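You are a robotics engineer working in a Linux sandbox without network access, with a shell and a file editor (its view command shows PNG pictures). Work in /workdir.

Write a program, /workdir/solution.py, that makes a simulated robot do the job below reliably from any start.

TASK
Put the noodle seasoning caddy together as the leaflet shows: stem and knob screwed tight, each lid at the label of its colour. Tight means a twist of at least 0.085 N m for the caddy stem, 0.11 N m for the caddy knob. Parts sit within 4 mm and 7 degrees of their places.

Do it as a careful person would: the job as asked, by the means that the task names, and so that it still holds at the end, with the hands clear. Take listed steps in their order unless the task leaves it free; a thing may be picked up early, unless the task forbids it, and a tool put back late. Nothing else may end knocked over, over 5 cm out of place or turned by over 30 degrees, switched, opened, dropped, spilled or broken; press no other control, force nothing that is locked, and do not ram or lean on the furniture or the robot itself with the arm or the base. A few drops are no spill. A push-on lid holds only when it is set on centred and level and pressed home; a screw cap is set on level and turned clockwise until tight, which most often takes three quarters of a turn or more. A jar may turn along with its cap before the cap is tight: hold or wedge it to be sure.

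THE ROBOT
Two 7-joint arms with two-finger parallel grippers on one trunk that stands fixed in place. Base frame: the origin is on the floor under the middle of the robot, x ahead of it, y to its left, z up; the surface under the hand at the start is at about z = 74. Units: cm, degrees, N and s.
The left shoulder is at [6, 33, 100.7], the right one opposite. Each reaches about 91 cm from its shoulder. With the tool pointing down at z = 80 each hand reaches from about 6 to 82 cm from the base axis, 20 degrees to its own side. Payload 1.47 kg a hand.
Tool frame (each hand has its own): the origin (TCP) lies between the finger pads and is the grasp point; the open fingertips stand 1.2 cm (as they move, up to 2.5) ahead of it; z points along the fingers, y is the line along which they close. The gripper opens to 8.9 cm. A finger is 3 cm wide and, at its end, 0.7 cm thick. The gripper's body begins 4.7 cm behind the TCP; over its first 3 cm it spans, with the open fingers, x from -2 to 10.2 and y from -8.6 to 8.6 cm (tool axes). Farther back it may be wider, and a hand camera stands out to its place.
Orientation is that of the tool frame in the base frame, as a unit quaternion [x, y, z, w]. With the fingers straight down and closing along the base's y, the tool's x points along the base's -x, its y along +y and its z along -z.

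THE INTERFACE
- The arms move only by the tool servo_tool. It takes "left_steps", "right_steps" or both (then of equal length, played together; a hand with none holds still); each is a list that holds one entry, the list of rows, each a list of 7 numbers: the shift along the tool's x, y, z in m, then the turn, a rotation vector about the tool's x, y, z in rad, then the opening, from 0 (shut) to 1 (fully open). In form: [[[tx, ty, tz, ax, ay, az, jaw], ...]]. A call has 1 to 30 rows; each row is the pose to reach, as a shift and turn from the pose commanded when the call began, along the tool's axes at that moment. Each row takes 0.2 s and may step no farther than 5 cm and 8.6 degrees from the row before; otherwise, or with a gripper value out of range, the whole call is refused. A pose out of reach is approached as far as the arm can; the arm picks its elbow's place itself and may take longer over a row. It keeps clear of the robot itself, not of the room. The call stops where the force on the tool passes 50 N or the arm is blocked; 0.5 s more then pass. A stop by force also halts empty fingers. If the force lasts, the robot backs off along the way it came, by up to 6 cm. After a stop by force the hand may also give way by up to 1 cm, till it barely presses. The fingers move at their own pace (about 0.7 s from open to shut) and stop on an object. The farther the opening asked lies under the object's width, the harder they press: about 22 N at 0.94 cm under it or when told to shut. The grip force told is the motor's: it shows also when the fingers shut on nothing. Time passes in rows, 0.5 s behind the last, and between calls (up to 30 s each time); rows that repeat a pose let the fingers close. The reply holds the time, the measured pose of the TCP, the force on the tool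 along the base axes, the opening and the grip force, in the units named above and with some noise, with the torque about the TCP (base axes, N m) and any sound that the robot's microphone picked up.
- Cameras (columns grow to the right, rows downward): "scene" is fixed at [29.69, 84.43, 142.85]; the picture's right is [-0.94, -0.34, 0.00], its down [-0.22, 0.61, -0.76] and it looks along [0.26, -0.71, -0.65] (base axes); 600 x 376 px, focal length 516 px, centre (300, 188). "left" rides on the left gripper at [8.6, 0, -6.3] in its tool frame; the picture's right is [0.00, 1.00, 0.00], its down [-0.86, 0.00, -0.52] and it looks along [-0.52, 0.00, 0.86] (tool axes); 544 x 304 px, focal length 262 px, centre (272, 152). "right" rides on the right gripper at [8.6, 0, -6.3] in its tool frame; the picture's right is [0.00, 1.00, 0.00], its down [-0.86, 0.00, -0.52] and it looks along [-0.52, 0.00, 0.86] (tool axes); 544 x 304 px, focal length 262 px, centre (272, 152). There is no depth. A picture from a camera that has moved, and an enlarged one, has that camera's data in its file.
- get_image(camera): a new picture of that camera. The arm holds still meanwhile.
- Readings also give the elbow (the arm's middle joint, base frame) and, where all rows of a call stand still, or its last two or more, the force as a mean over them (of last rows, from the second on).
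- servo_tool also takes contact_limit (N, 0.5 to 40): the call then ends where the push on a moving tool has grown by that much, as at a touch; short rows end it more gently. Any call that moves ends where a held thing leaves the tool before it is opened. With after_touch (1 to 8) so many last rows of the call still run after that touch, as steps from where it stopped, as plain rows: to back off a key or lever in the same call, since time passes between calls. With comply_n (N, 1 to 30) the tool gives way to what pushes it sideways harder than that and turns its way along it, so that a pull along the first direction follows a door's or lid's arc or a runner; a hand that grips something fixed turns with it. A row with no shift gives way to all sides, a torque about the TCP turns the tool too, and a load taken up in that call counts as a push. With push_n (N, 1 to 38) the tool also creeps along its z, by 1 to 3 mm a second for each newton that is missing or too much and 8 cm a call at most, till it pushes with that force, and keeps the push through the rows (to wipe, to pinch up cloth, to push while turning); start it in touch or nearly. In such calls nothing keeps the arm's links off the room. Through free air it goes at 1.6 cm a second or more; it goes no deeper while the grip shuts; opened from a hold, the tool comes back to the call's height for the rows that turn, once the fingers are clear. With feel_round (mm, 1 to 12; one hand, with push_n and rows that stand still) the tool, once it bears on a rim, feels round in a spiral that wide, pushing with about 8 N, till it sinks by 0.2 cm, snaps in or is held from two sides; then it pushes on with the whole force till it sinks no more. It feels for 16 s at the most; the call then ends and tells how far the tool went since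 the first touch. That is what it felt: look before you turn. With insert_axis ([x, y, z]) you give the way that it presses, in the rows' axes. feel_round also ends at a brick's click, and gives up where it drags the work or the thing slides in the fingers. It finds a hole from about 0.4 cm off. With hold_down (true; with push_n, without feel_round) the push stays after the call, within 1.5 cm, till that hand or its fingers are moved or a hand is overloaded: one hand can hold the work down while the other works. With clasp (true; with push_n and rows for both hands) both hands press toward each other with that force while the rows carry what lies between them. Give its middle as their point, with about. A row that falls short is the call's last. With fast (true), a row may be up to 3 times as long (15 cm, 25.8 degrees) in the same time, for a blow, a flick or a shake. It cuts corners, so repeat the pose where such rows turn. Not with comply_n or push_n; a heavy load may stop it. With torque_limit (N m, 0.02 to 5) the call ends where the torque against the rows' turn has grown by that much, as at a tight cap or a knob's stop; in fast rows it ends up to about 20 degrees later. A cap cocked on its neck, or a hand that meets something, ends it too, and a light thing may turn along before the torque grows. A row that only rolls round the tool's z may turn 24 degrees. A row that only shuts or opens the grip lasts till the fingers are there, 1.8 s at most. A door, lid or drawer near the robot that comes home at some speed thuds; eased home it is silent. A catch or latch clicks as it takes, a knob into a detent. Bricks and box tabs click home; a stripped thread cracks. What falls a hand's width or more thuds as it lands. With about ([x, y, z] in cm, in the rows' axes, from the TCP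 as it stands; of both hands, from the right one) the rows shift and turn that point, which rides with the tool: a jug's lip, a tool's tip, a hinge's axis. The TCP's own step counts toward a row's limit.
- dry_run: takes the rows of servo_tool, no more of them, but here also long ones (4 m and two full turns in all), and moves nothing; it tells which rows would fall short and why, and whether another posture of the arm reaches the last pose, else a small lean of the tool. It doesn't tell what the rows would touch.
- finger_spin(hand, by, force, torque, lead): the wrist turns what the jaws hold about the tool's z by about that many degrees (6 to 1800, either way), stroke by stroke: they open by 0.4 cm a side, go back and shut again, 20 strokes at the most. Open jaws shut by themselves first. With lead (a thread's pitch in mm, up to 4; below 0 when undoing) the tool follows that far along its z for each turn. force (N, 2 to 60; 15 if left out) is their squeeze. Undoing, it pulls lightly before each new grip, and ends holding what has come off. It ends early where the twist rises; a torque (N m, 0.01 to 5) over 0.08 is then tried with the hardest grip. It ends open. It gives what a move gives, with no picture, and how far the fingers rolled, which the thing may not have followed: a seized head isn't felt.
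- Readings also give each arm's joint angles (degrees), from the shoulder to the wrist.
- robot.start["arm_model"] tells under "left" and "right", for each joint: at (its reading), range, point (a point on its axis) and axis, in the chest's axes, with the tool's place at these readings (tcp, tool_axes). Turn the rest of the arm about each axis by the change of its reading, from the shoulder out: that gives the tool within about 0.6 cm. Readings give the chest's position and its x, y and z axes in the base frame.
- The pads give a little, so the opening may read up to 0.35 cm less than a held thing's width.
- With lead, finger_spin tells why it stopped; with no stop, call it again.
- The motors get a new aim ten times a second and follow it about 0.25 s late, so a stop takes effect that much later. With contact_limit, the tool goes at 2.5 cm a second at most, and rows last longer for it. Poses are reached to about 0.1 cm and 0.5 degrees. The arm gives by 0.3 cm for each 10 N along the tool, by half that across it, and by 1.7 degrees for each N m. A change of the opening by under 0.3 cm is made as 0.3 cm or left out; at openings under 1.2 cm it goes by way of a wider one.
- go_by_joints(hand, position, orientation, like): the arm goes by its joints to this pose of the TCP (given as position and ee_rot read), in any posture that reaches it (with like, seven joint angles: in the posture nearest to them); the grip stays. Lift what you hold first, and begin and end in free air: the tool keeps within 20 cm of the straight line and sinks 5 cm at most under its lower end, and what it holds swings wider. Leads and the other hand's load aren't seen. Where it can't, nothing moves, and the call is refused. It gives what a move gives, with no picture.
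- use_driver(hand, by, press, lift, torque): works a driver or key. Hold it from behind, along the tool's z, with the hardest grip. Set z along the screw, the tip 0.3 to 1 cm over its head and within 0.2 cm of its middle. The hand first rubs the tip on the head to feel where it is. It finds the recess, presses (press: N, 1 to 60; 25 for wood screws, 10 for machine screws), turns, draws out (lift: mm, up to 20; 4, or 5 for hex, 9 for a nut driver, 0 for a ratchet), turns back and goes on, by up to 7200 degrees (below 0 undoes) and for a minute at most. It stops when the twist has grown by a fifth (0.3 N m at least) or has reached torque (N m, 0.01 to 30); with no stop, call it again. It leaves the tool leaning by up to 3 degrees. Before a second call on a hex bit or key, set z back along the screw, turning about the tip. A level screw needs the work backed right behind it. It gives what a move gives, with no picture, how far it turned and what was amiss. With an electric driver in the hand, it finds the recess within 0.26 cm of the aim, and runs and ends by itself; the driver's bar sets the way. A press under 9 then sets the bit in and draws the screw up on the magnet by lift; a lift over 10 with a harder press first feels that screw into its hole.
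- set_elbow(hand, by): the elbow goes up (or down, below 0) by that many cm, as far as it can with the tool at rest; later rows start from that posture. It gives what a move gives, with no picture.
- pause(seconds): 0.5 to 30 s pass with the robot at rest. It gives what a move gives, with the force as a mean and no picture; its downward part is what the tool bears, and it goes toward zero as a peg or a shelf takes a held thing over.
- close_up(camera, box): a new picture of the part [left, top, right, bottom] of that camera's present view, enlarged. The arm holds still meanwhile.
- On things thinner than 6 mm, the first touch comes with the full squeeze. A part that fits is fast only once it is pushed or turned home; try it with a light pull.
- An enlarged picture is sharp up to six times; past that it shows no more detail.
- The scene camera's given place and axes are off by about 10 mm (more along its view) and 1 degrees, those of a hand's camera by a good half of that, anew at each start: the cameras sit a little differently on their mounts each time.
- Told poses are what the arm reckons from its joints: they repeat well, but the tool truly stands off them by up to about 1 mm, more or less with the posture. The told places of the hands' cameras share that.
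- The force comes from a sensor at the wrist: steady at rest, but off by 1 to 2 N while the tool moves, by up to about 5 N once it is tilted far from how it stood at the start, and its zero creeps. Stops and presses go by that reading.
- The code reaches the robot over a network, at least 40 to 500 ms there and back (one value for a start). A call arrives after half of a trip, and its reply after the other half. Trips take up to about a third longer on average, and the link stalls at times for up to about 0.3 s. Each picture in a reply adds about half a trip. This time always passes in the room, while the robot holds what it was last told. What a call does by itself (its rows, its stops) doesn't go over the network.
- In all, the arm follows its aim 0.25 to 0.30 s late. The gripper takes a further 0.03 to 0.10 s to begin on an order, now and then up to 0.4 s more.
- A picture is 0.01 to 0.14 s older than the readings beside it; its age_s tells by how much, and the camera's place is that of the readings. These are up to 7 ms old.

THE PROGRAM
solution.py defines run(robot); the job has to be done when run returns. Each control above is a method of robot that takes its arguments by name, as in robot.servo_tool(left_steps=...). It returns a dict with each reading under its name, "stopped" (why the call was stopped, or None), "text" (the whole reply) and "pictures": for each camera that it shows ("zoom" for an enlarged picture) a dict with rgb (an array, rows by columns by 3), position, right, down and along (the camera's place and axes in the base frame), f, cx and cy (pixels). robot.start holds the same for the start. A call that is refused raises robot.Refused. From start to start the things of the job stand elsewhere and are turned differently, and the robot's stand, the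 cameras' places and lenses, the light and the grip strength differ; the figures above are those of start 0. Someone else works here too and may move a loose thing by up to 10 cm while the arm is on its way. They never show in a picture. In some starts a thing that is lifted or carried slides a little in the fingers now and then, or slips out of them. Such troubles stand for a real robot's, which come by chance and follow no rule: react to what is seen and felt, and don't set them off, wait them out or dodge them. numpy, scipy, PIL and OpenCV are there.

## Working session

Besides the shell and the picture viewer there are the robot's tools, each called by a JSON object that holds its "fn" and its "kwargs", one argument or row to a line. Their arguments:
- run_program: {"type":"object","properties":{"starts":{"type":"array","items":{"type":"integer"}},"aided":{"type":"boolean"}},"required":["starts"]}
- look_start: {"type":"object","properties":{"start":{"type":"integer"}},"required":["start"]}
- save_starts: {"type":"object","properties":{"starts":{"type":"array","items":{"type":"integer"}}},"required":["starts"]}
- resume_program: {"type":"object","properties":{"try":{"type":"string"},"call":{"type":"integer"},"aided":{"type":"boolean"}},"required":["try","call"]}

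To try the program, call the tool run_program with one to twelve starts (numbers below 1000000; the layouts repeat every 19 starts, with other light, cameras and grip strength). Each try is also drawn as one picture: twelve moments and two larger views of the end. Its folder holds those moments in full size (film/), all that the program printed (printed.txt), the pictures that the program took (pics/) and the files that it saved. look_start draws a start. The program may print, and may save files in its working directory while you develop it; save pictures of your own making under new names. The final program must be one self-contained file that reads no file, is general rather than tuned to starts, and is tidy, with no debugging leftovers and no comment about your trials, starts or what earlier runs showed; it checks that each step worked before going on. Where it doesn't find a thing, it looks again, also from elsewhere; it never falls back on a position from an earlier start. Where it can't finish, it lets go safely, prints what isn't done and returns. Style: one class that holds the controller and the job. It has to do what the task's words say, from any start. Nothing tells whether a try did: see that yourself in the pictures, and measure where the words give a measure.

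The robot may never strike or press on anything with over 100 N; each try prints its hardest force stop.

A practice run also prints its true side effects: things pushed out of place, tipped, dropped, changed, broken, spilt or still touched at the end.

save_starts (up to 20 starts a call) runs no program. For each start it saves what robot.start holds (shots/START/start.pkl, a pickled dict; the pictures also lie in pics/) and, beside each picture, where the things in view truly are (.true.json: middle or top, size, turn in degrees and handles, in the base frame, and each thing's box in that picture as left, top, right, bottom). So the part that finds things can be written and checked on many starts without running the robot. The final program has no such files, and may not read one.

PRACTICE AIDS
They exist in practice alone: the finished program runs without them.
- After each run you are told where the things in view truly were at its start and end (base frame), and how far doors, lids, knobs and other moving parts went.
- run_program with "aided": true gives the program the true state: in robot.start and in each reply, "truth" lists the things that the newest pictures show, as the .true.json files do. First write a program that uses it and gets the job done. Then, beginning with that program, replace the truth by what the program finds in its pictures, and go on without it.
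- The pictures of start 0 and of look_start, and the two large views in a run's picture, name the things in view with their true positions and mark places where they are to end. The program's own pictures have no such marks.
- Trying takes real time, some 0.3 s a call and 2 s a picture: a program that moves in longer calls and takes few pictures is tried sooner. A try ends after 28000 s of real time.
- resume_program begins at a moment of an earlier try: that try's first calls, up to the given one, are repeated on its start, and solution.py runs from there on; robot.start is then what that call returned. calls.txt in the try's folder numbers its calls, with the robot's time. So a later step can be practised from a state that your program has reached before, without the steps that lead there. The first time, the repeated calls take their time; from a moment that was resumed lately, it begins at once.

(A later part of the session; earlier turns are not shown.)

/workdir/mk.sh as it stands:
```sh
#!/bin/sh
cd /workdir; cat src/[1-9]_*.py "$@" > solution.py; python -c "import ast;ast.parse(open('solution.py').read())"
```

```bash
cd /workdir && cat src/8_look.py src/9_job.py
```

```text
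    # ---- knowing where things are

    def things(self):
        """Everything on the table, the parts that are in their places included."""
        placed = [seat for seat in self.seats if seat.filled]
        return [self.tray] * bool(self.tray) + self.loose + placed

    def room(self, hand, *without, slack=0.0):
        """The skyline that a hand has to clear: the things, the parked hand, and a wall that may stand at the right."""
        things = self.things()
        wall = min([-33] + [thing.pose[1, 3] for thing in things]) - 12 - slack
        xs, ys = PARK_ROOM[OTHER[hand]]
        fences = [lattice((0, 114), (-64, wall), [200]),
                  lattice(np.add(xs, (0, -slack)), np.add(ys, (slack, -slack)), [200])]
        return skyline(fences + [piece for thing in things if not any(thing is other for other in without)
                                 for piece in columns(thing)])

    def place_tray(self, pose):
        self.tray.pose = pose
        for seat in self.seats:
            seat.pose = pose @ seat.place

    def sweep(self, shift):
        """Pictures of the whole table from above."""
        views = []
        for hand in ("right", "left"):
            self.park(OTHER[hand])
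            for x, y in SURVEY[hand] + np.array(shift):
                yaw = bearing(np.array([x, y, 0]) - SHOULDER[hand])
                self.jump(hand, within_reach(hand, tool_pose((x, y, 110), yaw, 28 * heading(yaw)[:2]), 1.5))
                if self.jaw[hand] < OPEN:
                    self.set_jaw(hand, OPEN)
                views.append(self.look(hand))
        return views

    def find_tray(self, views):
        trays = find_all(views, ["tray"], [])
        if trays:
            self.tray = self.tray or trays[0]
            reversed_ends = trays[0].pose[:3, 0] @ self.tray.pose[:3, 0] < 0
            self.place_tray(trays[0].pose @ frame(turn=180 * reversed_ends * UP))
        return bool(trays)

    def recognise(self, views):
        """Renews the list of things from these views, and gives the kinds that they don't show."""
        for view in views:
            view.pose = view.told @ self.mount[view.hand]
        if not self.find_tray(views):
            return ["tray"]
        self.loose = []
        wanted = Counter(["leaflet", "block", *PARTS]) - Counter(seat.kind for seat in self.seats if seat.filled)
        self.loose = find_all(views, wanted.elements(), self.things())
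        return list((wanted - Counter(thing.kind for thing in self.loose)).elements())

    def survey(self):
        """Finds all things anew, looking from other places too if some are missing."""
        views = []
        for shift in ((0, 0), (-7, -9), (-5, 9)):
            views += self.sweep(shift)
            if not self.recognise(views):
                break
        if not self.tray:
            raise RuntimeError("the tray isn't to be seen")
        return views

    def calibrate(self, hand):
        """Measures how the hand's camera sits, on the tray or on the lids, whichever lies better for it."""
        marks = [thing for thing in self.things() if thing.kind in (PAINTS if hand == "right" else ["tray"])]
        target = min(marks or [self.tray], key=lambda thing: gap(thing.pose[:, 3], (46, -5)))
        middle, outward = target.pose[:3, 3] + 1.5 * UP, bearing(target.pose[:3, 3] - SHOULDER[hand])
        views = []
        for roll, distance, lean, way in CALIBRATION:
            pose = viewpoint(middle, outward + roll, lean * heading(outward + way)[:2], distance)
            self.travel(hand, within_reach(hand, pose, 1.0), OPEN)
            views.append(self.look(hand, middle, 10.5))
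        marks = [thing for thing in marks + [target] * (not marks) if gap(thing.pose[:, 3], middle) < 14]
        mount = camera_mount(views, marks, self.things())
        if mount is None:
            raise RuntimeError(f"the {hand} camera's views don't agree")
        self.mount[hand] = mount

    def lay_out_seats(self, views):
        """The places of all parts, in the leaflet's order."""
        rings = list(zip(RINGS, label_colours(views, self.tray.pose)))
        places = [("stem", TRAY_TOP * UP), ("knob", (TRAY_TOP + STEM_SHOULDER) * UP)]
        places += [("pot", ring) for ring, _ in rings]
        places += [(paint, ring + (POT_HEIGHT - LID_PLUG) * UP) for ring, paint in rings]
        places += [("spoon", ring + (POT_HEIGHT - LID_PLUG + LID_HEIGHT) * UP) for ring, _ in rings]
        self.seats = [SimpleNamespace(kind=kind, place=frame(place), filled=False) for kind, place in places]
        self.place_tray(self.tray.pose)
        self.beyond_parts = outside([middle_of(thing) for thing in self.things()])

    def refit(self, thing, views, shift):
        """Corrects a thing's pose from these views, and tells whether they show it."""
        hiders = hiders_of(thing, self.things())
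        if self.load:
            hiders += solids_of(self.load.kind, self.load_pose())
        turn = {"spoon": 8, "tray": 5, "block": 3, "leaflet": 1}.get(thing.kind, 0) * shift
        result = fit(views, thing.kind, thing.pose, on_table(shift, turn), hiders)
        if thing.kind == "spoon" and len(views) > 1:
            freedoms = np.vstack([on_table(0.15, 2), [0, 0, 0, *4 * thing.pose[:3, 1]], [0, 0, 0.3, 0, 0, 0]])
            raised = fit(views, "spoon", result.pose, freedoms, hiders)
            rests = raised.pose[2, 3] < resting_pose("spoon", 0, 0, 0)[2, 3] + 0.3
            result = fit(views, "spoon", result.pose, freedoms[:-1], hiders) if rests else raised
        if result.support < 0.4:
            return False
        if thing is self.tray:
            self.place_tray(result.pose)
        else:
            thing.pose = result.pose
        return True

    def inspect(self, thing):
        """Looks closely at a thing from the two sides from which it shows best."""
        points = np.array([solid.mean(axis=0) for solid in solids_of(thing.kind, thing.pose)])
        middle = points.mean(axis=0)
        hand = min(HANDS, key=lambda hand: gap(middle, SHOULDER[hand]) - 4 * (hand not in self.parked))
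        outward = heading(bearing(middle - SHOULDER[hand]))[:2]
        poses = np.array([viewpoint(middle, yaw, lean * heading(yaw)[:2] + reach * outward, 27)
                          for yaw in range(0, 360, 30) for lean in (0, 18) for reach in (0, 15, 30)])
        sky, lenses = self.room(hand, thing), (poses @ LENS)[:, :3, 3]
        rays = points[:, None] + np.linspace(0.05, 0.7, 30)[:, None] * (lenses[:, None, None] - points[:, None])
        worth = merits(hand, poses, finger_points(OPEN), self.room(hand)) * (0.02 + (clearance(sky, rays) > 0).mean(axis=1) ** 2)
        views = []
        for _ in range(2):
            best = worth.argmax()
            self.travel(hand, poses[best], OPEN)
            views.append(self.look(hand, middle, 6.5))
            worth *= 0.05 + ramp(np.linalg.norm(lenses - lenses[best], axis=1), 3, 16)
        if not self.refit(thing, views, 0.5):
            raise RuntimeError(f"the {thing.kind} isn't where it was")

    def load_pose(self):
        return self.tool(self.load.hand) @ self.load.pose

    def see_load(self):
        """Measures how the held part sits in the fingers; it may have slid."""
        load, tool, pose = self.load, self.tool(self.load.hand), self.load_pose()
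        corners = np.vstack(solids_of(load.kind, pose))
        view = self.look(load.hand, middle_of(thing_at(load.kind, pose)), 1.2 + 0.5 * np.ptp(corners, axis=0).max())
        axes, lever = tool[:3, :3].T, pose[:3, 3] - carry(tool, (0, 0, 1.5))
        slides = np.hstack([axes * [[0.2], [0.08], [0.2]], 0 * axes])
        turns = axes * [[0.6], [2.5], [0.6]]
        freedoms = np.vstack([slides, np.hstack([np.cross(np.radians(turns), lever), turns])])
        result = fit([view], load.kind, pose, freedoms)
        if result.support < 0.7:
            rough = fit([view], load.kind, pose, freedoms[[0, 2, 4]] * 3.5)
            result = max(result, fit([view], load.kind, rough.pose, freedoms), key=lambda match: match.support - 0.1 * (match is not result))
        if result.support < 0.3:
            raise RuntimeError(f"the {load.kind} doesn't show in the fingers")
        load.pose = np.linalg.inv(tool) @ result.pose

    def see_tray(self, hand):
        """Follows the tray, which shifts as it is worked on and may have been moved."""
        view = self.look(hand)
        if self.refit(self.tray, [view], 0.4):
            return
        view.blockers += solids_of(self.load.kind, self.load_pose()) if self.load else []
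        if not self.find_tray([view]):
            raise RuntimeError("the tray isn't where it was")

    # ---- planning

    def plan(self, thing, goals, goal_worth=1.0, seat=None):
        """The best hand and grip for taking a thing to one of the goal poses, or None."""
        best = None
        for hand in HANDS:
            sky = self.room(hand, thing, *self.under(seat))
            for way in GRIPS[thing.kind]:
                if best and way.worth <= best.worth:
                    break
                if seat and not way.seats:
                    continue
                holds = ways_to_take(thing.kind) @ way.pose
                taking = merits(hand, thing.pose @ holds, way.fingers, sky)
                if way.worth * taking.max() <= (best.worth if best else 0):
                    continue
                ends = shifted(goals, way.short * bool(seat) * UP) @ way.pose
                putting = goal_worth * merits(hand, ends, way.fingers, sky)
                worth = way.worth * taking.max() * putting.max()
                if worth > (best.worth if best else 0):
                    best = SimpleNamespace(worth=worth, hand=hand, way=way, thing=thing, seat=seat,
                                           hold=holds[taking.argmax()], goal=goals[putting.argmax()])
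        return best

    def under(self, seat):
        """The placed parts that a seat rests on, from the lowest up."""
        return [other for other in self.seats if seat and other.filled and other is not seat
                and gap(other.place[:, 3], seat.place[:, 3]) < 1]

    def plan_seating(self, thing, seat):
        return self.plan(thing, seat.pose @ SPINS, seat=seat)

    def plan_shifting(self, thing, seat):
        """A plan for moving a thing to a free place on the table, from which it can go to the seat."""
        yaws = range(0, 360, 30) if thing.kind == "spoon" else [0]
        cells = np.argwhere(self.beyond_parts[::10, ::10] == 0) * 10
        poses = np.array([resting_pose(thing.kind, *CORNER + CELL * cell, yaw) for cell in cells for yaw in yaws])
        footprint = carry_all(poses, np.vstack([solid[::4] for _, solid in SHAPES[thing.kind].solids]))[..., :2]
        bare = (self.room("left")[0] < TABLE + 0.2).astype(np.uint8)
        room = FINE * cv2.distanceTransform(bare, cv2.DIST_L2, 3)[tuple(((footprint - FINE_CORNER) / FINE).astype(int).T)]
        beyond = self.beyond_parts[tuple(((footprint - CORNER) / CELL).astype(int).clip(0, np.array(CELLS) - 1).T)]
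        distances = np.linalg.norm(poses[:, :3, 3] - thing.pose[:3, 3], axis=1)
        worth = ramp(room.min(axis=0), 0.7, 4) * (beyond.max(axis=0) < 2) * (1 - 0.006 * distances)
        poses, worth = poses[worth > 0], worth[worth > 0]
        way, onward = next(way for way in GRIPS[thing.kind] if way.seats), np.zeros(len(poses))
        for hand in HANDS:
            sky = self.room(hand, thing, *self.under(seat))
            if hand == "left" or merits(hand, seat.pose @ SPINS @ way.pose, way.fingers, sky).max() > 0.4:
                holds = [merits(hand, poses @ spin @ way.pose, way.fingers, sky) for spin in ways_to_take(thing.kind)[::6]]
                onward = np.max([onward, *holds], axis=0)
        best = np.argsort(-worth * onward)[:120 if thing.kind == "spoon" else 20]
        spins = ways_to_take(thing.kind)[::4]
        goals = (poses[best, None] @ spins).reshape(-1, 4, 4)
        return self.plan(thing, goals, np.repeat((worth * onward)[best], len(spins))) if len(best) else None

    def spoons_on(self, middle, radius):
        """The loose spoons that reach over a round place."""
        axis = np.outer(np.linspace(-SPOON_LENGTH + 0.4, 1.6, 12), UP)
        return [thing for thing in self.loose if thing.kind == "spoon"
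                and min(gap(point, middle) for point in carry(thing.pose, axis)) < radius]

    def next_plan(self, seats):
        """What to move next so that one of these seats gets its part."""
        pairs = [(thing, seat) for seat in seats for thing in self.loose if thing.kind == seat.kind]
        if not pairs:
            raise RuntimeError(f"no {seats[0].kind} is to be seen")
        for thing, seat in pairs:
            if thing.kind != "spoon":
                in_the_way = self.spoons_on(middle_of(thing), STANDING_GRIPS[thing.kind][0] / 2)
                for spoon in in_the_way + self.spoons_on(seat.pose[:, 3], 3.2):
                    self.inspect(spoon)
                    plan = self.plan_shifting(spoon, self.seats[-1])
                    if plan:
                        return plan
        direct = best_of(self.plan_seating(*pair) for pair in pairs)
        if direct and direct.worth > 0.3:
            return direct
        shifting = best_of(self.plan_shifting(*pair) for pair in pairs if pair[0].kind == "spoon" or not direct)
        if direct and not (shifting and shifting.worth > 2 * direct.worth):
            return direct
        if shifting:
            return shifting
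        raise RuntimeError(f"no grip reaches the {seats[0].kind}")

    # ---- handling

    def take(self, plan):
        hand, way, thing = plan.hand, plan.way, plan.thing
        self.travel(hand, within_reach(hand, shifted(thing.pose @ plan.hold, HOVER * UP)), way.opening)
        view = self.look(hand)
        for other in self.things():
            if gap(middle_of(other), middle_of(thing)) < 22 and seems_gone(view, other, self.things()):
                raise RuntimeError(f"the {other.kind} has been moved")
        size = np.ptp(np.vstack(solids_of(thing.kind, thing.pose)), axis=0).max()
        if not self.refit(thing, [self.look(hand, middle_of(thing), 1.5 + size / 2)], 0.4):
            raise RuntimeError(f"the {thing.kind} isn't where it was")
        goal = thing.pose @ plan.hold
        if not hand_clearance(hand, goal[None], way.fingers, self.room(hand, thing))[0]:
            return False
        self.settle(hand, shifted(goal, 0.6 * HOVER * UP), (0, 0, 2))
        if self.feel_down(hand, self.tool(hand)[2, 3] - goal[2, 3], 0.45) and self.tool(hand)[2, 3] > goal[2, 3] + 0.25:
            raise RuntimeError(f"the fingers met something on their way to the {thing.kind}")
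        width = self.set_jaw(hand, 0)
        if not -0.5 < width - way.width < 0.4:
            self.set_jaw(hand, way.opening)
            raise RuntimeError(f"the fingers missed the {thing.kind}")
        held = np.linalg.inv(self.tool(hand)) @ thing.pose
        self.loose = [other for other in self.loose if other is not thing]
        self.load = SimpleNamespace(hand=hand, kind=thing.kind, way=way, pose=held, origin=thing.pose)
        return True

    def let_go(self):
        """Opens the fingers, and gives the pose in which the part is left."""
        pose, load, self.load = self.load_pose(), self.load, None
        self.set_jaw(load.hand, load.way.width + 1.0)
        return pose

    def tool_for(self, pose, lift=0.0):
        """The tool's pose that has the held part at this pose, or that much above it."""
        return shifted(pose, lift * UP) @ np.linalg.inv(self.load.pose)

    def set_down(self, goal):
        """Sets the held part on the table."""
        hand, kind = self.load.hand, self.load.kind
        self.travel(hand, within_reach(hand, self.tool_for(goal, 4)))
        self.see_load()
        self.move(hand, self.tool_for(goal, 1.2), 2.0)
        self.feel_down(hand, 1.5, force=3.0)
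        x, y = self.let_go()[:2, 3]
        self.loose.append(thing_at(kind, shifted(goal, (x - goal[0, 3], y - goal[1, 3], 0))))
        self.rise(hand, HOVER)

    def aim(self, seat, lift):
        """Holds the part that high over its seat, by sight. Gives the pose that it is to end in."""
        load, hand, under = self.load, self.load.hand, self.under(seat)
        spin = None
        for _ in range(4):
            tools = self.tool_for(seat.pose @ SPINS, load.way.short)
            worth = merits(hand, tools, load.way.fingers, self.room(hand, *under))
            if seat.kind in TWISTS:
                worth *= ramp(abs(posture(hand, tools).roll - 110), 150, 0)
            if spin is None or worth[spin] < 0.5 * worth.max():
                spin = worth.argmax()
            if not worth[spin]:
                raise RuntimeError(f"the {seat.kind} can't be put in its place with this grip")
            self.travel(hand, within_reach(hand, self.tool_for(seat.pose @ SPINS[spin], lift + 2.5)))
            self.see_tray(hand)
            self.see_load()
            goal = seat.pose @ SPINS[spin]
            if seat.kind in ("knob", "spoon"):
                base = under[-1]
                expected = base.pose
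                if self.refit(base, [self.look(hand, seat.pose[:3, 3], 4.5)], 0.12):
                    goal = shifted(goal, base.pose[:3, 3] - expected[:3, 3])
            here = self.load_pose()
            if gap(here[:, 3], goal[:, 3]) < 1.5 and angle_between(here[:3, 2], UP) < 3:
                break
        self.settle(hand, self.tool_for(goal, lift), carry(load.pose, (0, 0, -SPOON_LENGTH * (seat.kind == "spoon"))))
        return goal

    def fit_in(self, seat):
        """Lowers the held part into its seat, feeling for the way in if it lands on the edge."""
        hand, (entry, leeway) = self.load.hand, ENTRIES.get(seat.kind, ENTRIES["lid"])
        short = self.load.way.short
        for attempt in range(3):
            goal = self.aim(seat, entry + 0.6)

            def height():
                return self.load_pose()[2, 3] - goal[2, 3] - short

            if seat.kind == "spoon":
                self.feel_down(hand, height(), 0.25, 2.5)
            else:
                self.feel_down(hand, height() + 0.5)
                if height() > leeway or attempt:
                    self.press(hand, 8, feel_round=3)
                self.press(hand, 5 if seat.kind in TWISTS else 9)
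            if height() < leeway and (seat.kind not in TWISTS or self.start_thread(goal)):
                return goal
            self.rise(hand, entry + 1 - height(), 1.0)
        raise RuntimeError(f"the {seat.kind} won't go into its place")

    def start_thread(self, goal):
        """Gives the held part its first turn, and tells by a light pull whether the thread has taken."""
        hand, axis = self.load.hand, frame(self.load_pose()[:3, 3])
        turns = [axis @ frame(turn=-angle * UP) @ np.linalg.inv(axis) @ self.tool(hand) for angle in range(8, 241, 8)]
        self.servo(hand, turns, push_n=5)
        before = self.lift_force(hand)
        self.rise(hand, 0.3)
        pull = -self.lift_force(hand)
        self.rise(hand, -0.3)
        return pull > 2

    def screw_tight(self, hand, seat, axis):
        """Spins a part down its thread, then twists it till the wrist feels well over the torque asked."""
        needed, way = TWISTS[seat.kind], GRIPS[seat.kind][0]
        over = tool_pose((*axis[:2], axis[2] + way.pose[2, 3]), yaw_and_lean(self.tool(hand))[0])
        self.settle(hand, over)
        for _ in range(6):
            stopped = self.call("finger_spin", hand=hand, by=1080, force=15, torque=1.2 * needed, lead=1)["stopped"]
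            self.jaw[hand] = self.readings[hand + "_opening"]
            if stopped and self.twist(hand, needed) > 1.25 * needed:
                return
        raise RuntimeError(f"the {seat.kind} doesn't come tight")

    def twist(self, hand, needed):
        """Turns the part clockwise in small steps, bearing down so that the tray stays. Gives the torque reached."""
        here = self.tool(hand)
        opening = self.jaw[hand]
        if posture(hand, here).roll < -100:
            self.move(hand, frame(here[:3, 3]) @ frame(turn=90 * UP) @ frame(-here[:3, 3]) @ here)
        self.set_jaw(hand, 0)
        self.rise(hand, -0.25)
        rest, reached = self.readings[hand + "_moment"][2], 0.0
        for _ in range(16):
            self.servo(hand, [self.tool(hand) @ frame(turn=3 * UP)] * 2)
            reached = max(reached, self.readings[hand + "_moment"][2] - rest)
            if reached > 2 * needed - 0.02:
                break
        self.set_jaw(hand, opening)
        return reached

    def carry_out(self, plan):
        hand, seat = plan.hand, plan.seat
        if not self.take(plan):
            return
        if not seat:
            self.set_down(plan.goal)
            return
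        self.fit_in(seat)
        pose = self.let_go()
        if seat.kind in TWISTS:
            self.screw_tight(hand, seat, pose[:3, 3])
        seat.filled = True
        self.rise(hand, HOVER)

    # ---- the whole job

    def recover(self):
        """Frees the hands, and looks where everything is now."""
        if self.load:
            self.set_down(self.load.origin)
        for hand in HANDS:
            if hand not in self.parked and self.jaw[hand] == 0:
                self.set_jaw(hand, self.readings[hand + "_opening"] + 1.0)
        self.survey()

    def open_seats(self):
        """The empty seats of the leaflet's first step that isn't finished; of like ones, the farthest."""
        for kinds in (["stem"], ["knob"], ["pot"], PAINTS, ["spoon"]):
            seats = [seat for seat in self.seats if seat.kind in kinds and not seat.filled]
            seats.sort(key=lambda seat: -gap(seat.pose[:, 3], SHOULDER["left"]))
            if seats:
                return seats[:1] if len(kinds) == 1 else seats
        return []

    def build(self):
        views = self.survey()
        for hand in HANDS:
            self.calibrate(hand)
        self.recognise(views)
        self.lay_out_seats(views)
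        setbacks = 0
        for _ in range(60):
            seats = self.open_seats()
            if not seats or setbacks > 5:
                break
            try:
                if seats[0].kind == "spoon":
                    for spoon in self.loose:
                        if spoon.kind == "spoon" and not getattr(spoon, "inspected", False):
                            self.inspect(spoon)
                            spoon.inspected = True
                self.carry_out(self.next_plan(seats))
            except (RuntimeError, self.robot.Refused) as trouble:
                print("Setback:", trouble)
                setbacks += 1
                self.recover()
        for hand in HANDS:
            self.park(hand)
        print("Not done:", [seat.kind for seat in self.seats if not seat.filled])


def run(robot):
    CaddyBuilder(robot).build()
```

```bash
cd /workdir && cat dev/shim.py dev/full.py dev/lib.py dev/t7.py dev/e7.py; ls runs shots 2>/dev/null | head -80
```

```text
# ---- dev shim
import pickle,time,traceback
np.set_printoptions(precision=2,suppress=True,linewidth=200)
LOGF=open('log.txt','w');TRUTH={};VIEWS=[];B=[None]
def log(*a):
    print(f"[{B[0].readings['clock']:.0f}]",*a,file=LOGF,flush=True)
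def kindof(n):
    for k in PAINTS+('tray','stem','knob','block','leaflet','spoon','pot'):
        if k in n:return k
def middle_of(kind,pose):
    return carry(pose,{'spoon':(0,0,-2.45),'leaflet':(9.65,0,13.3),'tray':(0,0,1.5),'block':(0,0,3.9),'stem':(0,0,6.25),'knob':(0,0,1.7),'pot':(0,0,3.4)}.get(kind,(0,0,.8)))
def true_err(kind,pose):
    c=middle_of(kind,pose);L=[np.array(t['centre']) for t in B[0].readings.get('truth',[]) if kindof(t['name'])==kind]
    return min((c-x for x in L),key=np.linalg.norm) if L else None
def wrap_method(name,after):
    f=getattr(CaddyBuilder,name)
    def g(self,*a,**k):
        r=f(self,*a,**k);after(self,r,*a,**k);return r
    setattr(CaddyBuilder,name,g)
MINY=[0]
def _call(self,r,control,**k):
    MINY[0]=min(MINY[0],self.readings['right_elbow'][1] if self.readings['clock']>12 else 0)
    odd=[l for l in r['text'].split('\n') if 'leant' in l or 'out of reach' in l or 'sound' in l or 'heard' in l]
    if (r.get('stopped') and 'touch' not in r['stopped']) or odd: log('  call',control,r.get('stopped'),odd)
    for t in r.get('truth',[]):TRUTH[t['name'],tuple(t['centre'])]=t
wrap_method('call',_call)
def _look(self,v,hand,*a):
    VIEWS.append(dict(hand=hand,rgb=np.round(v.rgb*self.white[hand]).astype(np.uint8),told=v.told,pose=v.pose,f=v.f,centre=v.centre,blockers=v.blockers,tool=self.tool(hand),clock=self.readings['clock'],zoom=bool(a),
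       things=[(t.kind,t.pose.copy()) for t in self.things()],load=self.load and (self.load.thing.kind,self.load.pose.copy())));v.n=len(VIEWS)-1
wrap_method('look',_look)
_fit=fit;LAST=[None]
def fit(*a,**k):
    LAST[0]=_fit(*a,**k);return LAST[0]
wrap_method('refit',lambda self,r,thing,views,shift:log('  refit',thing.kind,[v.n for v in views],r,f'{LAST[0].support:.2f}',thing.pose[:3,3],'axis',thing.pose[:3,2],'err',true_err(thing.kind,thing.pose)))
wrap_method('recognise',lambda self,r,views:log('recognise',[v.n for v in views][::7],'missing',r,' '.join(f"{t.kind}({t.pose[0,3]:.0f},{t.pose[1,3]:.0f})" for t in self.things() if not hasattr(t,'filled'))))
wrap_method('calibrate',lambda self,r,h:log('mount',h,self.mount[h][:3,3],Rotation.from_matrix(self.mount[h][:3,:3]).as_rotvec(degrees=True)))
def dump(b):
    pickle.dump(dict(views=VIEWS,truth=list(TRUTH.values()),white=b.white,mount=b.mount,things=[(t.kind,t.pose) for t in b.things()],seats=[(s.kind,s.place,s.filled) for s in b.seats]),open('data.pkl','wb'))
    log('min right elbow y',MINY[0],'pictures',len(VIEWS))
def pre_method(name,before):
    f=getattr(CaddyBuilder,name)
    def g(self,*a,**k):
        before(self,*a,**k);return f(self,*a,**k)
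    setattr(CaddyBuilder,name,g)
def _plan(self,p):
    g=p.thing.pose@p.hold;y,l=yaw_and_lean(g)
    log('PLAN',p.thing.kind,p.thing.pose[:2,3],p.hand,'SEAT' if p.seat else 'SHIFT',p.goal[:2,3],f'worth {p.worth:.2f} w {p.way.width} open {p.way.opening:.1f} z {g[2,3]:.1f} yaw {y:.0f} lean',l.round(),'call',NC[0])
NC=[0]
def _count(self,*a,**k):NC[0]+=1
pre_method('call',_count)
pre_method('carry_out',_plan)
def _sl(self):self._old=self.load.pose.copy()
pre_method('see_load',_sl)
def _sl2(self,r):
    d=self.load.pose[:3,3]-self._old[:3,3];log('  load',len(VIEWS)-1,f'{LAST[0].support:.2f} d',d,'tilt',round(angle_between(self.load.pose[:3,2],self._old[:3,2]),1),'w',self.readings[self.load.hand+'_opening'],'err',true_err(self.load.kind,self.load_pose()))
wrap_method('see_load',_sl2)
wrap_method('feel_down',lambda self,r,h,*a,**k:self.load and log('  down',r,self.load_pose()[:3,3],self.readings[h+'_ft_force']))
wrap_method('press',lambda self,r,h,*a,**k:log('  press',a,k,self.load_pose()[:3,3] if self.load else self.tool(h)[:3,3],self.readings[h+'_ft_force']))
wrap_method('lift_force',lambda self,r,h:log('  force',r,self.tool(h)[:3,3]))
wrap_method('twist',lambda self,r,h,n:log('  twist',round(r,3),self.tool(h)[:3,3]))
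wrap_method('call',lambda self,r,c,**k:c=='finger_spin' and log('  spin',r.get('fingers rolled'),self.tool(k['hand'])[:3,3]))
_print=print
def print(*a,**k):
    if 'file' not in k: log('PRINT',*a)
    _print(*a,**k)
def run(robot):
    b=B[0]=CaddyBuilder(robot)
    try: b.build()
    except Exception: log(traceback.format_exc());_print('CRASH')
    dump(b)
import glob,pickle,sys,json
import numpy as np
np.set_printoptions(precision=2,suppress=True,linewidth=150)
for f in sorted(glob.glob('/workdir/src/[1-6]_*.py')): exec(compile(open(f).read(),f,'exec'))
def grid(ims,cols,out='/workdir/v/a.png'):
    h=max(i.shape[0] for i in ims);w=max(i.shape[1] for i in ims)
    ims=[np.pad(i,((0,h-i.shape[0]),(0,w-i.shape[1]),(0,0))) for i in ims]
    while len(ims)%cols:ims.append(ims[0]*0)
    cv2.imwrite(out,np.vstack([np.hstack(ims[i:i+cols]) for i in range(0,len(ims),cols)]))
def draw(view,items,scale=1,im=None):
    if im is None: im=(np.clip(view.rgb*.75,0,1)[...,::-1]*255).astype(np.uint8).copy()
    im=cv2.resize(im,None,fx=scale,fy=scale,interpolation=cv2.INTER_CUBIC)
    for kind,pose in items:
        for p,n,c in outline(view,kind,pose,cover(view,view.blockers)):
            for u in (project(view,carry(pose,p))+.5)*scale-.5: cv2.circle(im,tuple(np.round(u*8).astype(int)),5,(255,0,255),-1,cv2.LINE_AA,3)
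    return im
def load(run):
    D,T,white=pickle.load(open(glob.glob(f'/workdir/runs/*_start{run}/data.pkl')[0],'rb'))
    for d in D:
        d['view']=SimpleNamespace(rgb=(d['rgb']/white[d['hand']]).astype(np.float32),told=d['told'],pose=d['told'].copy(),f=d['f'],centre=d['centre'],size=np.array(d['rgb'].shape[1::-1]),blockers=d['blockers'],hand=d['hand'],maps={})
    return D,T

def kindof(n):
    for k in PAINTS+('tray','stem','knob','block','leaflet','spoon','pot'):
        if k in n:return k
def load2(run):
    d=pickle.load(open(sorted(glob.glob(f'/workdir/runs/{run}/data.pkl'))[-1],'rb'))
    d['V']=[SimpleNamespace(rgb=(v['rgb']/d['white'][v['hand']]).astype(np.float32),size=np.array(v['rgb'].shape[1::-1]),maps={},raw=v['rgb'],**{k:x for k,x in v.items() if k!='rgb'}) for v in d['views']]
    return d
import sys,time;sys.path.insert(0,'dev')
from lib import *
exec(''.join(open(f).read() for f in sorted(glob.glob('src/[7-9]_*.py'))))
def offline(d,things=None):
    b=CaddyBuilder.__new__(CaddyBuilder);things=things or d['things']
    b.tray=thing_at(*things[0]);b.loose=[thing_at(*t) for t in things[1:]];b.load=None;b.parked=set()
    b.seats=[SimpleNamespace(kind=k,place=p,filled=False) for k,p,f in d['seats']];b.place_tray(b.tray.pose)
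    b.beyond_parts=outside([middle_of(t) for t in b.things()]);b.inspect=lambda t:None
    for t in b.loose:
        if t.kind=='spoon' and t.pose[2,3]<75.54:t.pose[2,3]=75.24
    return b
def simulate(b,verbose=True):
    out=[]
    for _ in range(30):
        seats=b.open_seats()
        if not seats:break
        t=time.time()
        try:p=b.next_plan(seats)
        except RuntimeError as e:out.append('FAIL '+str(e)+str([t.pose[:2,3].round() for t in b.loose if t.kind==seats[0].kind]));break
        g=p.thing.pose@p.hold;y,l=yaw_and_lean(g)
        if verbose:print(p.thing.kind,p.thing.pose[:2,3],p.hand,'SEAT' if p.seat else 'SHIFT',p.goal[:2,3],f'worth {p.worth:.2f} w {p.way.width} open {p.way.opening:.1f} z {g[2,3]:.1f} yaw {y:.0f} lean',l.round(),round(time.time()-t,1))
        out.append(f"{p.thing.kind[:2]}{'' if p.seat else '>'}{'' if p.hand=='left' else 'R'}{'' if p.way.width>1 else 's'}:{p.worth*100:.0f}")
        if p.seat:p.seat.filled=True;b.loose=[o for o in b.loose if o is not p.thing]
        else:p.thing.pose=p.goal
    return out
if __name__=='__main__':
    for s in sys.argv[1:]:print(s,*simulate(offline(load2(f'*_start{s}'))))
def run(robot):
    b=B[0]=CaddyBuilder(robot)
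    try:
        V=b.survey()
        for h in HANDS:b.calibrate(h)
        b.recognise(V);b.lay_out_seats(V);log([s.kind for s in b.seats[6:10]])
        for t in b.loose:
            if t.kind=='spoon':
                try:b.inspect(t)
                except RuntimeError as e:log('ERR',e)
    except Exception: log(traceback.format_exc())
    dump(b)
runs:
002_start0
003_start0
004_start0
005_start0
006_start0
007_start0
008_start1
009_start1
010_start1
011_start12
011_start16
011_start17
011_start3
011_start5
011_start6
012_start0
012_start2

shots:
0
1
10
11
12
13
14
15
16
17
18
2
3
4
5
6
7
8
9
```

```bash
cd /workdir && sed -i 's/def middle_of(kind,pose)/def true_mid(kind,pose)/; s/c=middle_of(kind,pose)/c=true_mid(kind,pose)/; s/self.load.thing.kind/self.load.kind/' dev/shim.py && ./mk.sh dev/shim.py dev/full.py && python -c "import solution" && cat runs/002_start0/calls.txt | head -5; ls runs/012_start2; grep -n "mean" dev/*.py | head; cat runs/012_start2/log.txt
```

```text
1 0.2 s close_up
2 0.7 s close_up
3 1.2 s close_up
4 1.7 s close_up
5 2.2 s close_up
calls.txt
data.pkl
film
film.png
log.txt
pics
printed.txt
solution.py
dev/t1.py:20:for v,p,n,s in M[:18]: print(len(p),r.fun[i:i+len(p)].mean().round(2),end='; ');i+=len(p)
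dev/t4.py:16:            elif r.mean()>3: q=p+rad*x[12]+x[13]*UP
[38] recognise [0, 7] missing [] tray(44,19) leaflet(69,32) block(55,-11) red(43,-10) yellow(28,-1) green(42,0) blue(33,-10) pot(48,51) pot(39,38) pot(59,53) pot(26,29) knob(56,37) stem(49,0) spoon(60,13) spoon(53,-25) spoon(47,-18) spoon(60,-6)
[54]   call set_elbow None ['left hand out of reach, approached as far as the arm can: row 1']
[59]   call set_elbow None ['left hand out of reach, approached as far as the arm can: row 1']
[76] mount left [-0.3   0.39  0.21] [ 0.4  -0.03  0.27]
[90]   call set_elbow None ['right hand out of reach, approached as far as the arm can: row 1']
[117] mount right [ 0.05  0.31 -1.17] [-0.24 -0.11 -0.02]
[117] recognise [0, 7] missing [] tray(43,20) leaflet(68,32) block(55,-10) red(42,-9) yellow(27,-1) green(41,0) blue(32,-10) pot(26,29) pot(39,39) pot(48,51) pot(59,53) knob(56,37) stem(48,1) spoon(60,14) spoon(52,-25) spoon(60,-5) spoon(47,-18)
[117] ['green', 'yellow', 'blue', 'red']
[137]   call set_elbow None ['left hand out of reach, approached as far as the arm can: row 1']
[144]   refit spoon [22, 23] True 0.90 [60.02 13.5  74.95] axis [ 0.01 -0.99  0.14] err [ 0.    0.03 -0.3 ]
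[162]   refit spoon [24, 25] True 0.86 [ 52.28 -25.37  75.11] axis [ 0.6  -0.79  0.13] err [ 0.01  0.07 -0.12]
[172]   refit spoon [26, 27] True 0.81 [59.7  -5.43 75.09] axis [ 0.07 -0.99  0.13] err [ 0.03  0.19 -0.12]
[183]   refit spoon [28, 29] True 0.75 [ 46.76 -17.38  75.03] axis [0.91 0.4  0.09] err [ 0.02  0.24 -0.4 ]
[183] min right elbow y -35.2 pictures 30
```

View /workdir/start0/pics/000_scene.png

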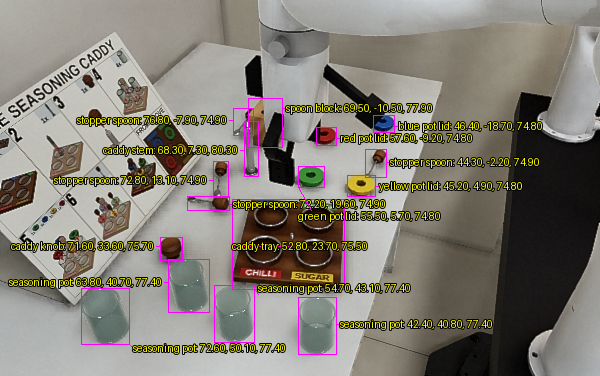

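{"fn": "run_program", "kwargs": {
  "starts": [0,2],
  "aided": true
}}

```text
start 0: the program ran to its end; ended at 489 s after 252 calls; force stops 0; side effects: none; picture: runs/013_start0/film.png
truly, at the start (base frame, cm): caddy tray middle [52.8, 23.7, 75.5], turned -165.0 degrees; seasoning pot middle [63.8, 40.7, 77.4], turned -61.0 degrees; red pot lid middle [57.6, -9.2, 74.8], turned 119.0 degrees; stopper spoon middle [72.8, 13.1, 74.9], turned 19.0 degrees; seasoning pot middle [72.6, 50.1, 77.4], turned -77.0 degrees; yellow pot lid middle [45.2, 4.9, 74.8], turned 140.0 degrees; stopper spoon middle [44.3, -2.2, 74.9], turned -6.0 degrees; seasoning pot middle [42.4, 40.8, 77.4], turned 139.0 degrees; blue pot lid middle [46.4, -18.7, 74.8], turned 74.0 degrees; stopper spoon middle [72.2, 19.6, 74.9], turned -90.0 degrees; seasoning pot middle [54.7, 43.1, 77.4], turned 101.0 degrees; green pot lid middle [55.5, 5.7, 74.8], turned 82.0 degrees; stopper spoon middle [76.8, -7.9, 74.9], turned -6.0 degrees; caddy stem middle [68.3, 7.3, 80.3], turned -99.0 degrees; caddy knob middle [71.6, 33.6, 75.7], turned -127.0 degrees; spoon block middle [69.5, -10.5, 77.9], turned -90.0 degrees
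truly, at the end (base frame, cm): caddy tray middle [70.6, 7.3, 77.0], turned -1.0 degrees; seasoning pot middle [63.8, 40.7, 77.4], turned -61.0 degrees; red pot lid middle [57.6, -9.2, 74.8], turned 119.0 degrees; stopper spoon middle [74.4, 13.4, 75.2], turned -84.0 degrees; seasoning pot middle [72.6, 50.1, 77.4], turned -77.0 degrees; yellow pot lid middle [45.2, 4.9, 74.8], turned 140.0 degrees; stopper spoon middle [44.3, -2.2, 74.9], turned -6.0 degrees; seasoning pot middle [42.4, 40.8, 77.4], turned 139.0 degrees; blue pot lid middle [46.4, -18.7, 74.8], turned 74.0 degrees; stopper spoon middle [72.2, 19.6, 74.9], turned -90.0 degrees; seasoning pot middle [54.7, 43.1, 77.4], turned 101.0 degrees; green pot lid middle [55.5, 5.7, 74.8], turned 82.0 degrees; caddy stem middle [69.3, 7.3, 83.7], turned -90.0 degrees; caddy knob middle [71.6, 33.6, 75.7], turned -127.0 degrees
Setback: the tray isn't where it was
Setback: the stem isn't where it was
Setback: the spoon has been moved
Setback: the spoon has been moved
Setback: the stem isn't where it was
Setback: the spoon has been moved
Not done: ['stem', 'knob', 'pot', 'pot', 'pot', 'pot', 'green', 'yellow', 'blue', 'red', 'spoon', 'spoon', 'spoon', 'spoon']

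start 2: the program ran to its end; ended at 371 s after 128 calls; force stops 1, the hardest at 109 N; side effects: nc stem is still touched; nc knob is still touched; picture: runs/013_start2/film.png
truly, at the start (base frame, cm): caddy tray middle [43.4, 19.4, 75.5], turned -94.0 degrees; seasoning pot middle [39.0, 38.5, 77.4], turned -133.0 degrees; red pot lid middle [42.3, -9.5, 74.8], turned 97.0 degrees; stopper spoon middle [60.0, 15.9, 74.9], turned 1.0 degrees; seasoning pot middle [26.0, 28.9, 77.4], turned -84.0 degrees; yellow pot lid middle [27.5, -0.7, 74.8], turned 170.0 degrees; stopper spoon middle [50.8, -23.5, 74.9], turned 37.0 degrees; seasoning pot middle [47.7, 51.1, 77.4], turned 165.0 degrees; blue pot lid middle [32.4, -10.3, 74.8], turned -30.0 degrees; stopper spoon middle [59.5, -3.2, 74.9], turned 4.0 degrees; seasoning pot middle [58.7, 53.4, 77.4], turned -133.0 degrees; green pot lid middle [41.5, 0.4, 74.8], turned -13.0 degrees; stopper spoon middle [44.5, -18.6, 75.2], turned -65.0 degrees; caddy stem middle [48.4, 0.6, 80.3], turned -98.0 degrees; caddy knob middle [55.6, 37.2, 75.7], turned 167.0 degrees; spoon block middle [54.5, -10.5, 77.9], turned -90.0 degrees
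truly, at the end (base frame, cm): caddy tray middle [56.2, 37.4, 75.5], turned 92.0 degrees; seasoning pot middle [39.2, 41.4, 77.4], turned -107.0 degrees; red pot lid middle [42.3, -9.5, 74.8], turned 97.0 degrees; stopper spoon middle [60.0, 15.9, 74.9], turned 1.0 degrees; seasoning pot middle [26.0, 28.9, 77.4], turned -84.0 degrees; yellow pot lid middle [27.5, -0.7, 74.8], turned 170.0 degrees; stopper spoon middle [50.8, -23.5, 74.9], turned 37.0 degrees; seasoning pot middle [47.7, 51.1, 77.4], turned 165.0 degrees; blue pot lid middle [32.4, -10.3, 74.8], turned -30.0 degrees; stopper spoon middle [59.5, -3.2, 74.9], turned 4.0 degrees; seasoning pot middle [58.7, 53.4, 77.4], turned -133.0 degrees; green pot lid middle [41.5, 0.4, 74.8], turned -13.0 degrees; stopper spoon middle [44.5, -18.6, 75.2], turned -65.0 degrees; caddy stem middle [56.2, 37.4, 81.9], turned -158.0 degrees; caddy knob middle [56.2, 37.4, 89.4], turned 169.0 degrees; leaflet middle [77.7, 30.2, 87.3], turned -100.0 degrees
Setback: the tray isn't where it was
CRASH
```

```bash
cd /workdir && cat runs/013_start0/log.txt | cut -c1-260; echo; cat runs/013_start2/log.txt | cut -c1-260
```

```text
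[36] recognise [0, 7] missing [] tray(53,24) leaflet(81,27) block(70,-11) red(58,-10) yellow(46,5) green(56,6) blue(47,-19) pot(72,51) pot(64,41) pot(54,43) pot(42,41) knob(72,34) stem(82,26) spoon(77,-11) spoon(74,11) spoon(45,-5) spoon(70,20)
[71] mount left [ 0.34 -0.11  0.24] [-0.13  0.06  0.75]
[112] mount right [-0.42 -0.06  0.94] [-0.26 -0.83  0.49]
[112] recognise [0, 7] missing [] tray(53,24) leaflet(81,28) block(69,-11) red(58,-9) yellow(45,5) green(56,6) blue(46,-19) pot(55,43) pot(72,50) pot(64,41) pot(42,41) knob(72,34) stem(68,7) spoon(74,11) spoon(70,20) spoon(76,-10) spoon(44,-5)
[112] PLAN stem [68.36  7.24] left SEAT [52.74 23.77] worth 1.00 w 1.6 open 3.8 z 85.1 yaw -20 lean [0. 0.] call 54
[134]   refit stem [23] True 0.83 [68.31  7.33 74.  ] axis [0. 0. 1.] err [ 0.01  0.03 -0.05]
[152]   refit tray [24] True 0.94 [52.79 23.75 74.  ] axis [0. 0. 1.] err [-0.01  0.05  0.  ]
[152]   load 25 0.85 d [-0.17 -0.    0.05] tilt 1.3 w 1.57 err [-0.04  0.06 -0.1 ]
[159]   call servo_tool stopped in row 9 (left hand): the force on the tool changed by as much as was asked; the commanded pose now lies on the row's line, as far along as the tool got []
[159]   down True [52.74 23.66 76.08] [-0.2, 0.0, 0.1]
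[161]   press (5,) {} [52.73 23.68 76.08] [-2.1, 0.5, 3.9]
[169]   force 3.28 [52.73 23.63 87.2 ]
[172]   force -0.03 [52.71 23.68 87.2 ]
[186]   refit tray [26] False 0.09 [52.79 23.75 74.  ] axis [0. 0. 1.] err [-0.11  0.05 -3.8 ]
[186] PRINT Setback: the tray isn't where it was
[193]   call set_elbow None ['left hand out of reach, approached as far as the arm can: row 1']
[194]   load 27 0.95 d [-0.08 -0.12  0.06] tilt 0.8 w 1.57 err [-0.13  0.08 -0.11]
[199]   call servo_tool stopped in row 8 (left hand): the force on the tool changed by as much as was asked; the commanded pose now lies on the row's line, as far along as the tool got []
[199]   down True [69.11  7.75 76.36] [0.2, 1.2, -3.1]
[236] recognise [28, 35] missing [] tray(71,7) leaflet(81,28) block(70,-12) red(58,-9) yellow(45,5) green(56,6) blue(46,-19) pot(55,43) pot(72,50) pot(64,41) pot(42,41) knob(72,34) stem(81,30) spoon(70,20) spoon(44,-5) spoon(76,-10) spoon(71,17)
[236] PLAN stem [80.9  29.61] left SHIFT [69. 27.] worth 0.80 w 1.6 open 3.8 z 85.4 yaw 0 lean [16.  0.] call 118
[247]   refit stem [37] False 0.05 [80.9  29.61 74.  ] axis [0. 0. 1.] err [11.6  22.31 -3.45]
[247] PRINT Setback: the stem isn't where it was
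[284] recognise [38, 45] missing [] tray(71,7) leaflet(81,28) block(70,-12) red(58,-9) yellow(45,5) green(56,6) blue(46,-19) pot(55,43) pot(72,50) pot(64,41) pot(42,41) knob(72,34) stem(81,38) spoon(44,-5) spoon(70,20) spoon(76,-10) spoon(78,18)
[284] PLAN stem [81.08 37.62] left SHIFT [75. 42.] worth 0.81 w 1.6 open 3.8 z 85.4 yaw 0 lean [16.  0.] call 145
[296] PRINT Setback: the spoon has been moved
[332] recognise [47, 54] missing [] tray(71,7) leaflet(81,28) block(70,-12) red(58,-9) yellow(45,5) green(56,6) blue(46,-19) pot(55,43) pot(72,50) pot(64,41) pot(42,41) knob(72,34) stem(81,25) spoon(44,-5) spoon(70,20) spoon(76,-10) spoon(78,18)
[332] PLAN stem [81.18 25.27] left SHIFT [69. 27.] worth 0.80 w 1.6 open 3.8 z 85.4 yaw 0 lean [16.  0.] call 171
[345] PRINT Setback: the spoon has been moved
[383] recognise [56, 63] missing [] tray(71,7) leaflet(81,28) block(70,-12) red(58,-9) yellow(45,5) green(56,6) blue(46,-19) pot(55,43) pot(72,50) pot(64,41) pot(42,41) knob(72,34) stem(81,29) spoon(44,-5) spoon(70,20) spoon(76,-10) spoon(71,17)
[383] PLAN stem [81.07 28.59] left SHIFT [69. 27.] worth 0.80 w 1.6 open 3.8 z 85.4 yaw 0 lean [16.  0.] call 197
[395]   refit stem [65] False 0.05 [81.07 28.59 74.  ] axis [0. 0. 1.] err [11.77 21.29 -3.45]
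[395] PRINT Setback: the stem isn't where it was
[430] recognise [66, 73] missing [] tray(71,7) leaflet(81,28) block(70,-12) red(58,-9) yellow(45,5) green(56,6) blue(46,-19) pot(55,43) pot(72,50) pot(64,41) pot(42,41) knob(72,34) stem(81,27) spoon(70,20) spoon(44,-5) spoon(76,-10) spoon(78,18)
[430] PLAN stem [81.11 26.85] left SHIFT [69. 27.] worth 0.80 w 1.6 open 3.8 z 85.4 yaw 0 lean [16.  0.] call 224
[443] PRINT Setback: the spoon has been moved
[480] recognise [75, 82] missing [] tray(71,7) leaflet(80,28) block(70,-12) red(58,-9) yellow(45,5) green(56,6) blue(46,-19) pot(55,43) pot(72,50) pot(64,41) pot(42,41) knob(72,34) stem(81,41) spoon(44,-5) spoon(70,20) spoon(76,-10) spoon(71,17)
[488] PRINT Not done: ['stem', 'knob', 'pot', 'pot', 'pot', 'pot', 'green', 'yellow', 'blue', 'red', 'spoon', 'spoon', 'spoon', 'spoon']
[488] min right elbow y -37.21 pictures 83

[37] recognise [0, 7] missing [] tray(44,19) leaflet(69,31) block(55,-11) red(43,-10) yellow(28,-0) green(42,0) blue(33,-10) pot(48,51) pot(59,53) pot(39,38) pot(26,29) knob(56,37) stem(49,0) spoon(53,-25) spoon(60,13) spoon(60,-6) spoon(47,-18)
[53]   call set_elbow None ['left hand out of reach, approached as far as the arm can: row 1']
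[58]   call set_elbow None ['left hand out of reach, approached as far as the arm can: row 1']
[75] mount left [-0.3   0.5   0.28] [ 0.62 -0.02  0.21]
[90]   call set_elbow None ['right hand out of reach, approached as far as the arm can: row 1']
[119] mount right [-0.05  0.4  -1.14] [-0.13  0.04 -0.06]
[119] recognise [0, 7] missing [] tray(43,19) leaflet(68,32) block(55,-10) red(42,-9) yellow(27,-1) green(41,0) blue(32,-10) pot(26,29) pot(39,38) pot(48,51) pot(59,53) knob(56,37) stem(48,1) spoon(60,14) spoon(60,-5) spoon(52,-25) spoon(47,-18)
[119] PLAN stem [48.36  0.63] left SEAT [43.28 19.46] worth 1.00 w 1.6 open 3.8 z 85.1 yaw -40 lean [0. 0.] call 57
[140]   call set_elbow None ['left hand out of reach, approached as far as the arm can: row 1']
[141]   refit stem [23] True 0.87 [48.44  0.52 74.  ] axis [0. 0. 1.] err [ 0.04 -0.08 -0.05]
[160]   refit tray [24] True 0.96 [43.35 19.45 74.  ] axis [0. 0. 1.] err [-0.05  0.05  0.  ]
[160]   load 25 0.83 d [-0.17  0.12 -0.05] tilt 2.6 w 1.55 err [-0.03  0.19  0.1 ]
[167]   call servo_tool stopped in row 8 (left hand): the force on the tool changed by as much as was asked; the commanded pose now lies on the row's line, as far along as the tool got []
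[167]   down True [43.32 19.57 76.16] [-0.3, -0.1, -3.3]
[169]   press (5,) {} [43.39 19.54 76.18] [-1.6, 1.9, 5.5]
[177]   force 4.57 [43.55 19.83 87.3 ]
[180]   force -3.0 [43.58 19.78 87.3 ]
[255]   spin 1080.0 [43.43 19.82 87.1 ]
[299]   call finger_spin the twist at the wrist rose to the torque asked for []
[299]   spin 483.0 [43.4  19.87 86.98]
[305]   twist 0.17 [43.4  19.87 86.97]
[306] PLAN knob [55.63 37.16] left SEAT [43.35 19.45] worth 0.93 w 3.6 open 5.8 z 77.5 yaw 0 lean [0. 0.] call 96
[311]   refit knob [27] True 0.49 [55.73 37.25 74.  ] axis [0. 0. 1.] err [0.13 0.05 0.  ]
[327]   refit tray [28] True 0.98 [43.43 19.88 74.  ] axis [0. 0. 1.] err [-0.07  0.08  0.  ]
[327]   load 29 0.98 d [-0.18  0.04  0.27] tilt 1.6 w 3.53 err [ 0.   -0.12 -0.3 ]
[327]   refit stem [30] True 0.56 [43.44 19.93 75.6 ] axis [0. 0. 1.] err [-0.06  0.13 -0.05]
[336]   call servo_tool stopped in row 11 (left hand): the force on the tool changed by as much as was asked; the commanded pose now lies on the row's line, as far along as the tool got []
[336]   down True [43.36 19.84 87.51] [1.1, -2.3, -0.4]
[338]   press (5,) {} [43.37 19.84 87.51] [-1.7, -0.8, 5.6]
[346]   force 5.7 [43.19 19.84 91.22]
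[348]   force -0.04 [43.16 19.83 91.22]
[364]   refit tray [31] False 0.15 [43.43 19.88 74.  ] axis [0. 0. 1.] err [-0.17 -0.02 -3.9 ]
[364] PRINT Setback: the tray isn't where it was
[371]   call servo_tool stopped in row 3 (left hand): the force on the tool passed its limit at 109 N (the readings are from after the stop); the commanded pose is now the measured one []
[371] Traceback (most recent call last):
  File "solution.py", line 1344, in build
    self.carry_out(self.next_plan(seats))
    ~~~~~~~~~~~~~~^^^^^^^^^^^^^^^^^^^^^^^
  File "solution.py", line 1399, in g
    before(self,*a,**k);return f(self,*a,**k)
                               ~^^^^^^^^^^^^^
  File "solution.py", line 1300, in carry_out
    self.fit_in(seat)
    ~~~~~~~~~~~^^^^^^
  File "solution.py", line 1236, in fit_in
    goal = self.aim(seat, entry + 0.6)
  File "solution.py", line 1217, in aim
    self.see_tray(hand)
    ~~~~~~~~~~~~~^^^^^^
  File "solution.py", line 1069, in see_tray
    raise RuntimeError("the tray isn't where it was")
RuntimeError: the tray isn't where it was

During handling of the above exception, another exception occurred:

Traceback (most recent call last):
  File "solution.py", line 1424, in run
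    try: b.build()
         ~~~~~~~^^
  File "solution.py", line 1348, in build
    self.recover()
    ~~~~~~~~~~~~^^
  File "solution.py", line 1312, in recover
    self.set_down(self.load.origin)
    ~~~~~~~~~~~~~^^^^^^^^^^^^^^^^^^
  File "solution.py", line 1195, in set_down
    self.travel(hand, within_reach(hand, self.tool_for(goal, 4)))
    ~~~~~~~~~~~^^^^^^^^^^^^^^^^^^^^^^^^^^^^^^^^^^^^^^^^^^^^^^^^^^
  File "solution.py", line 889, in travel
    raise RuntimeError(f"the {hand} hand was {stopped}")
RuntimeError: the left hand was stopped in row 3 (left hand): the force on the tool passed its limit at 109 N (the readings are from after the stop); the commanded pose is now the measured one

[371] min right elbow y -35.11 pictures 32
```

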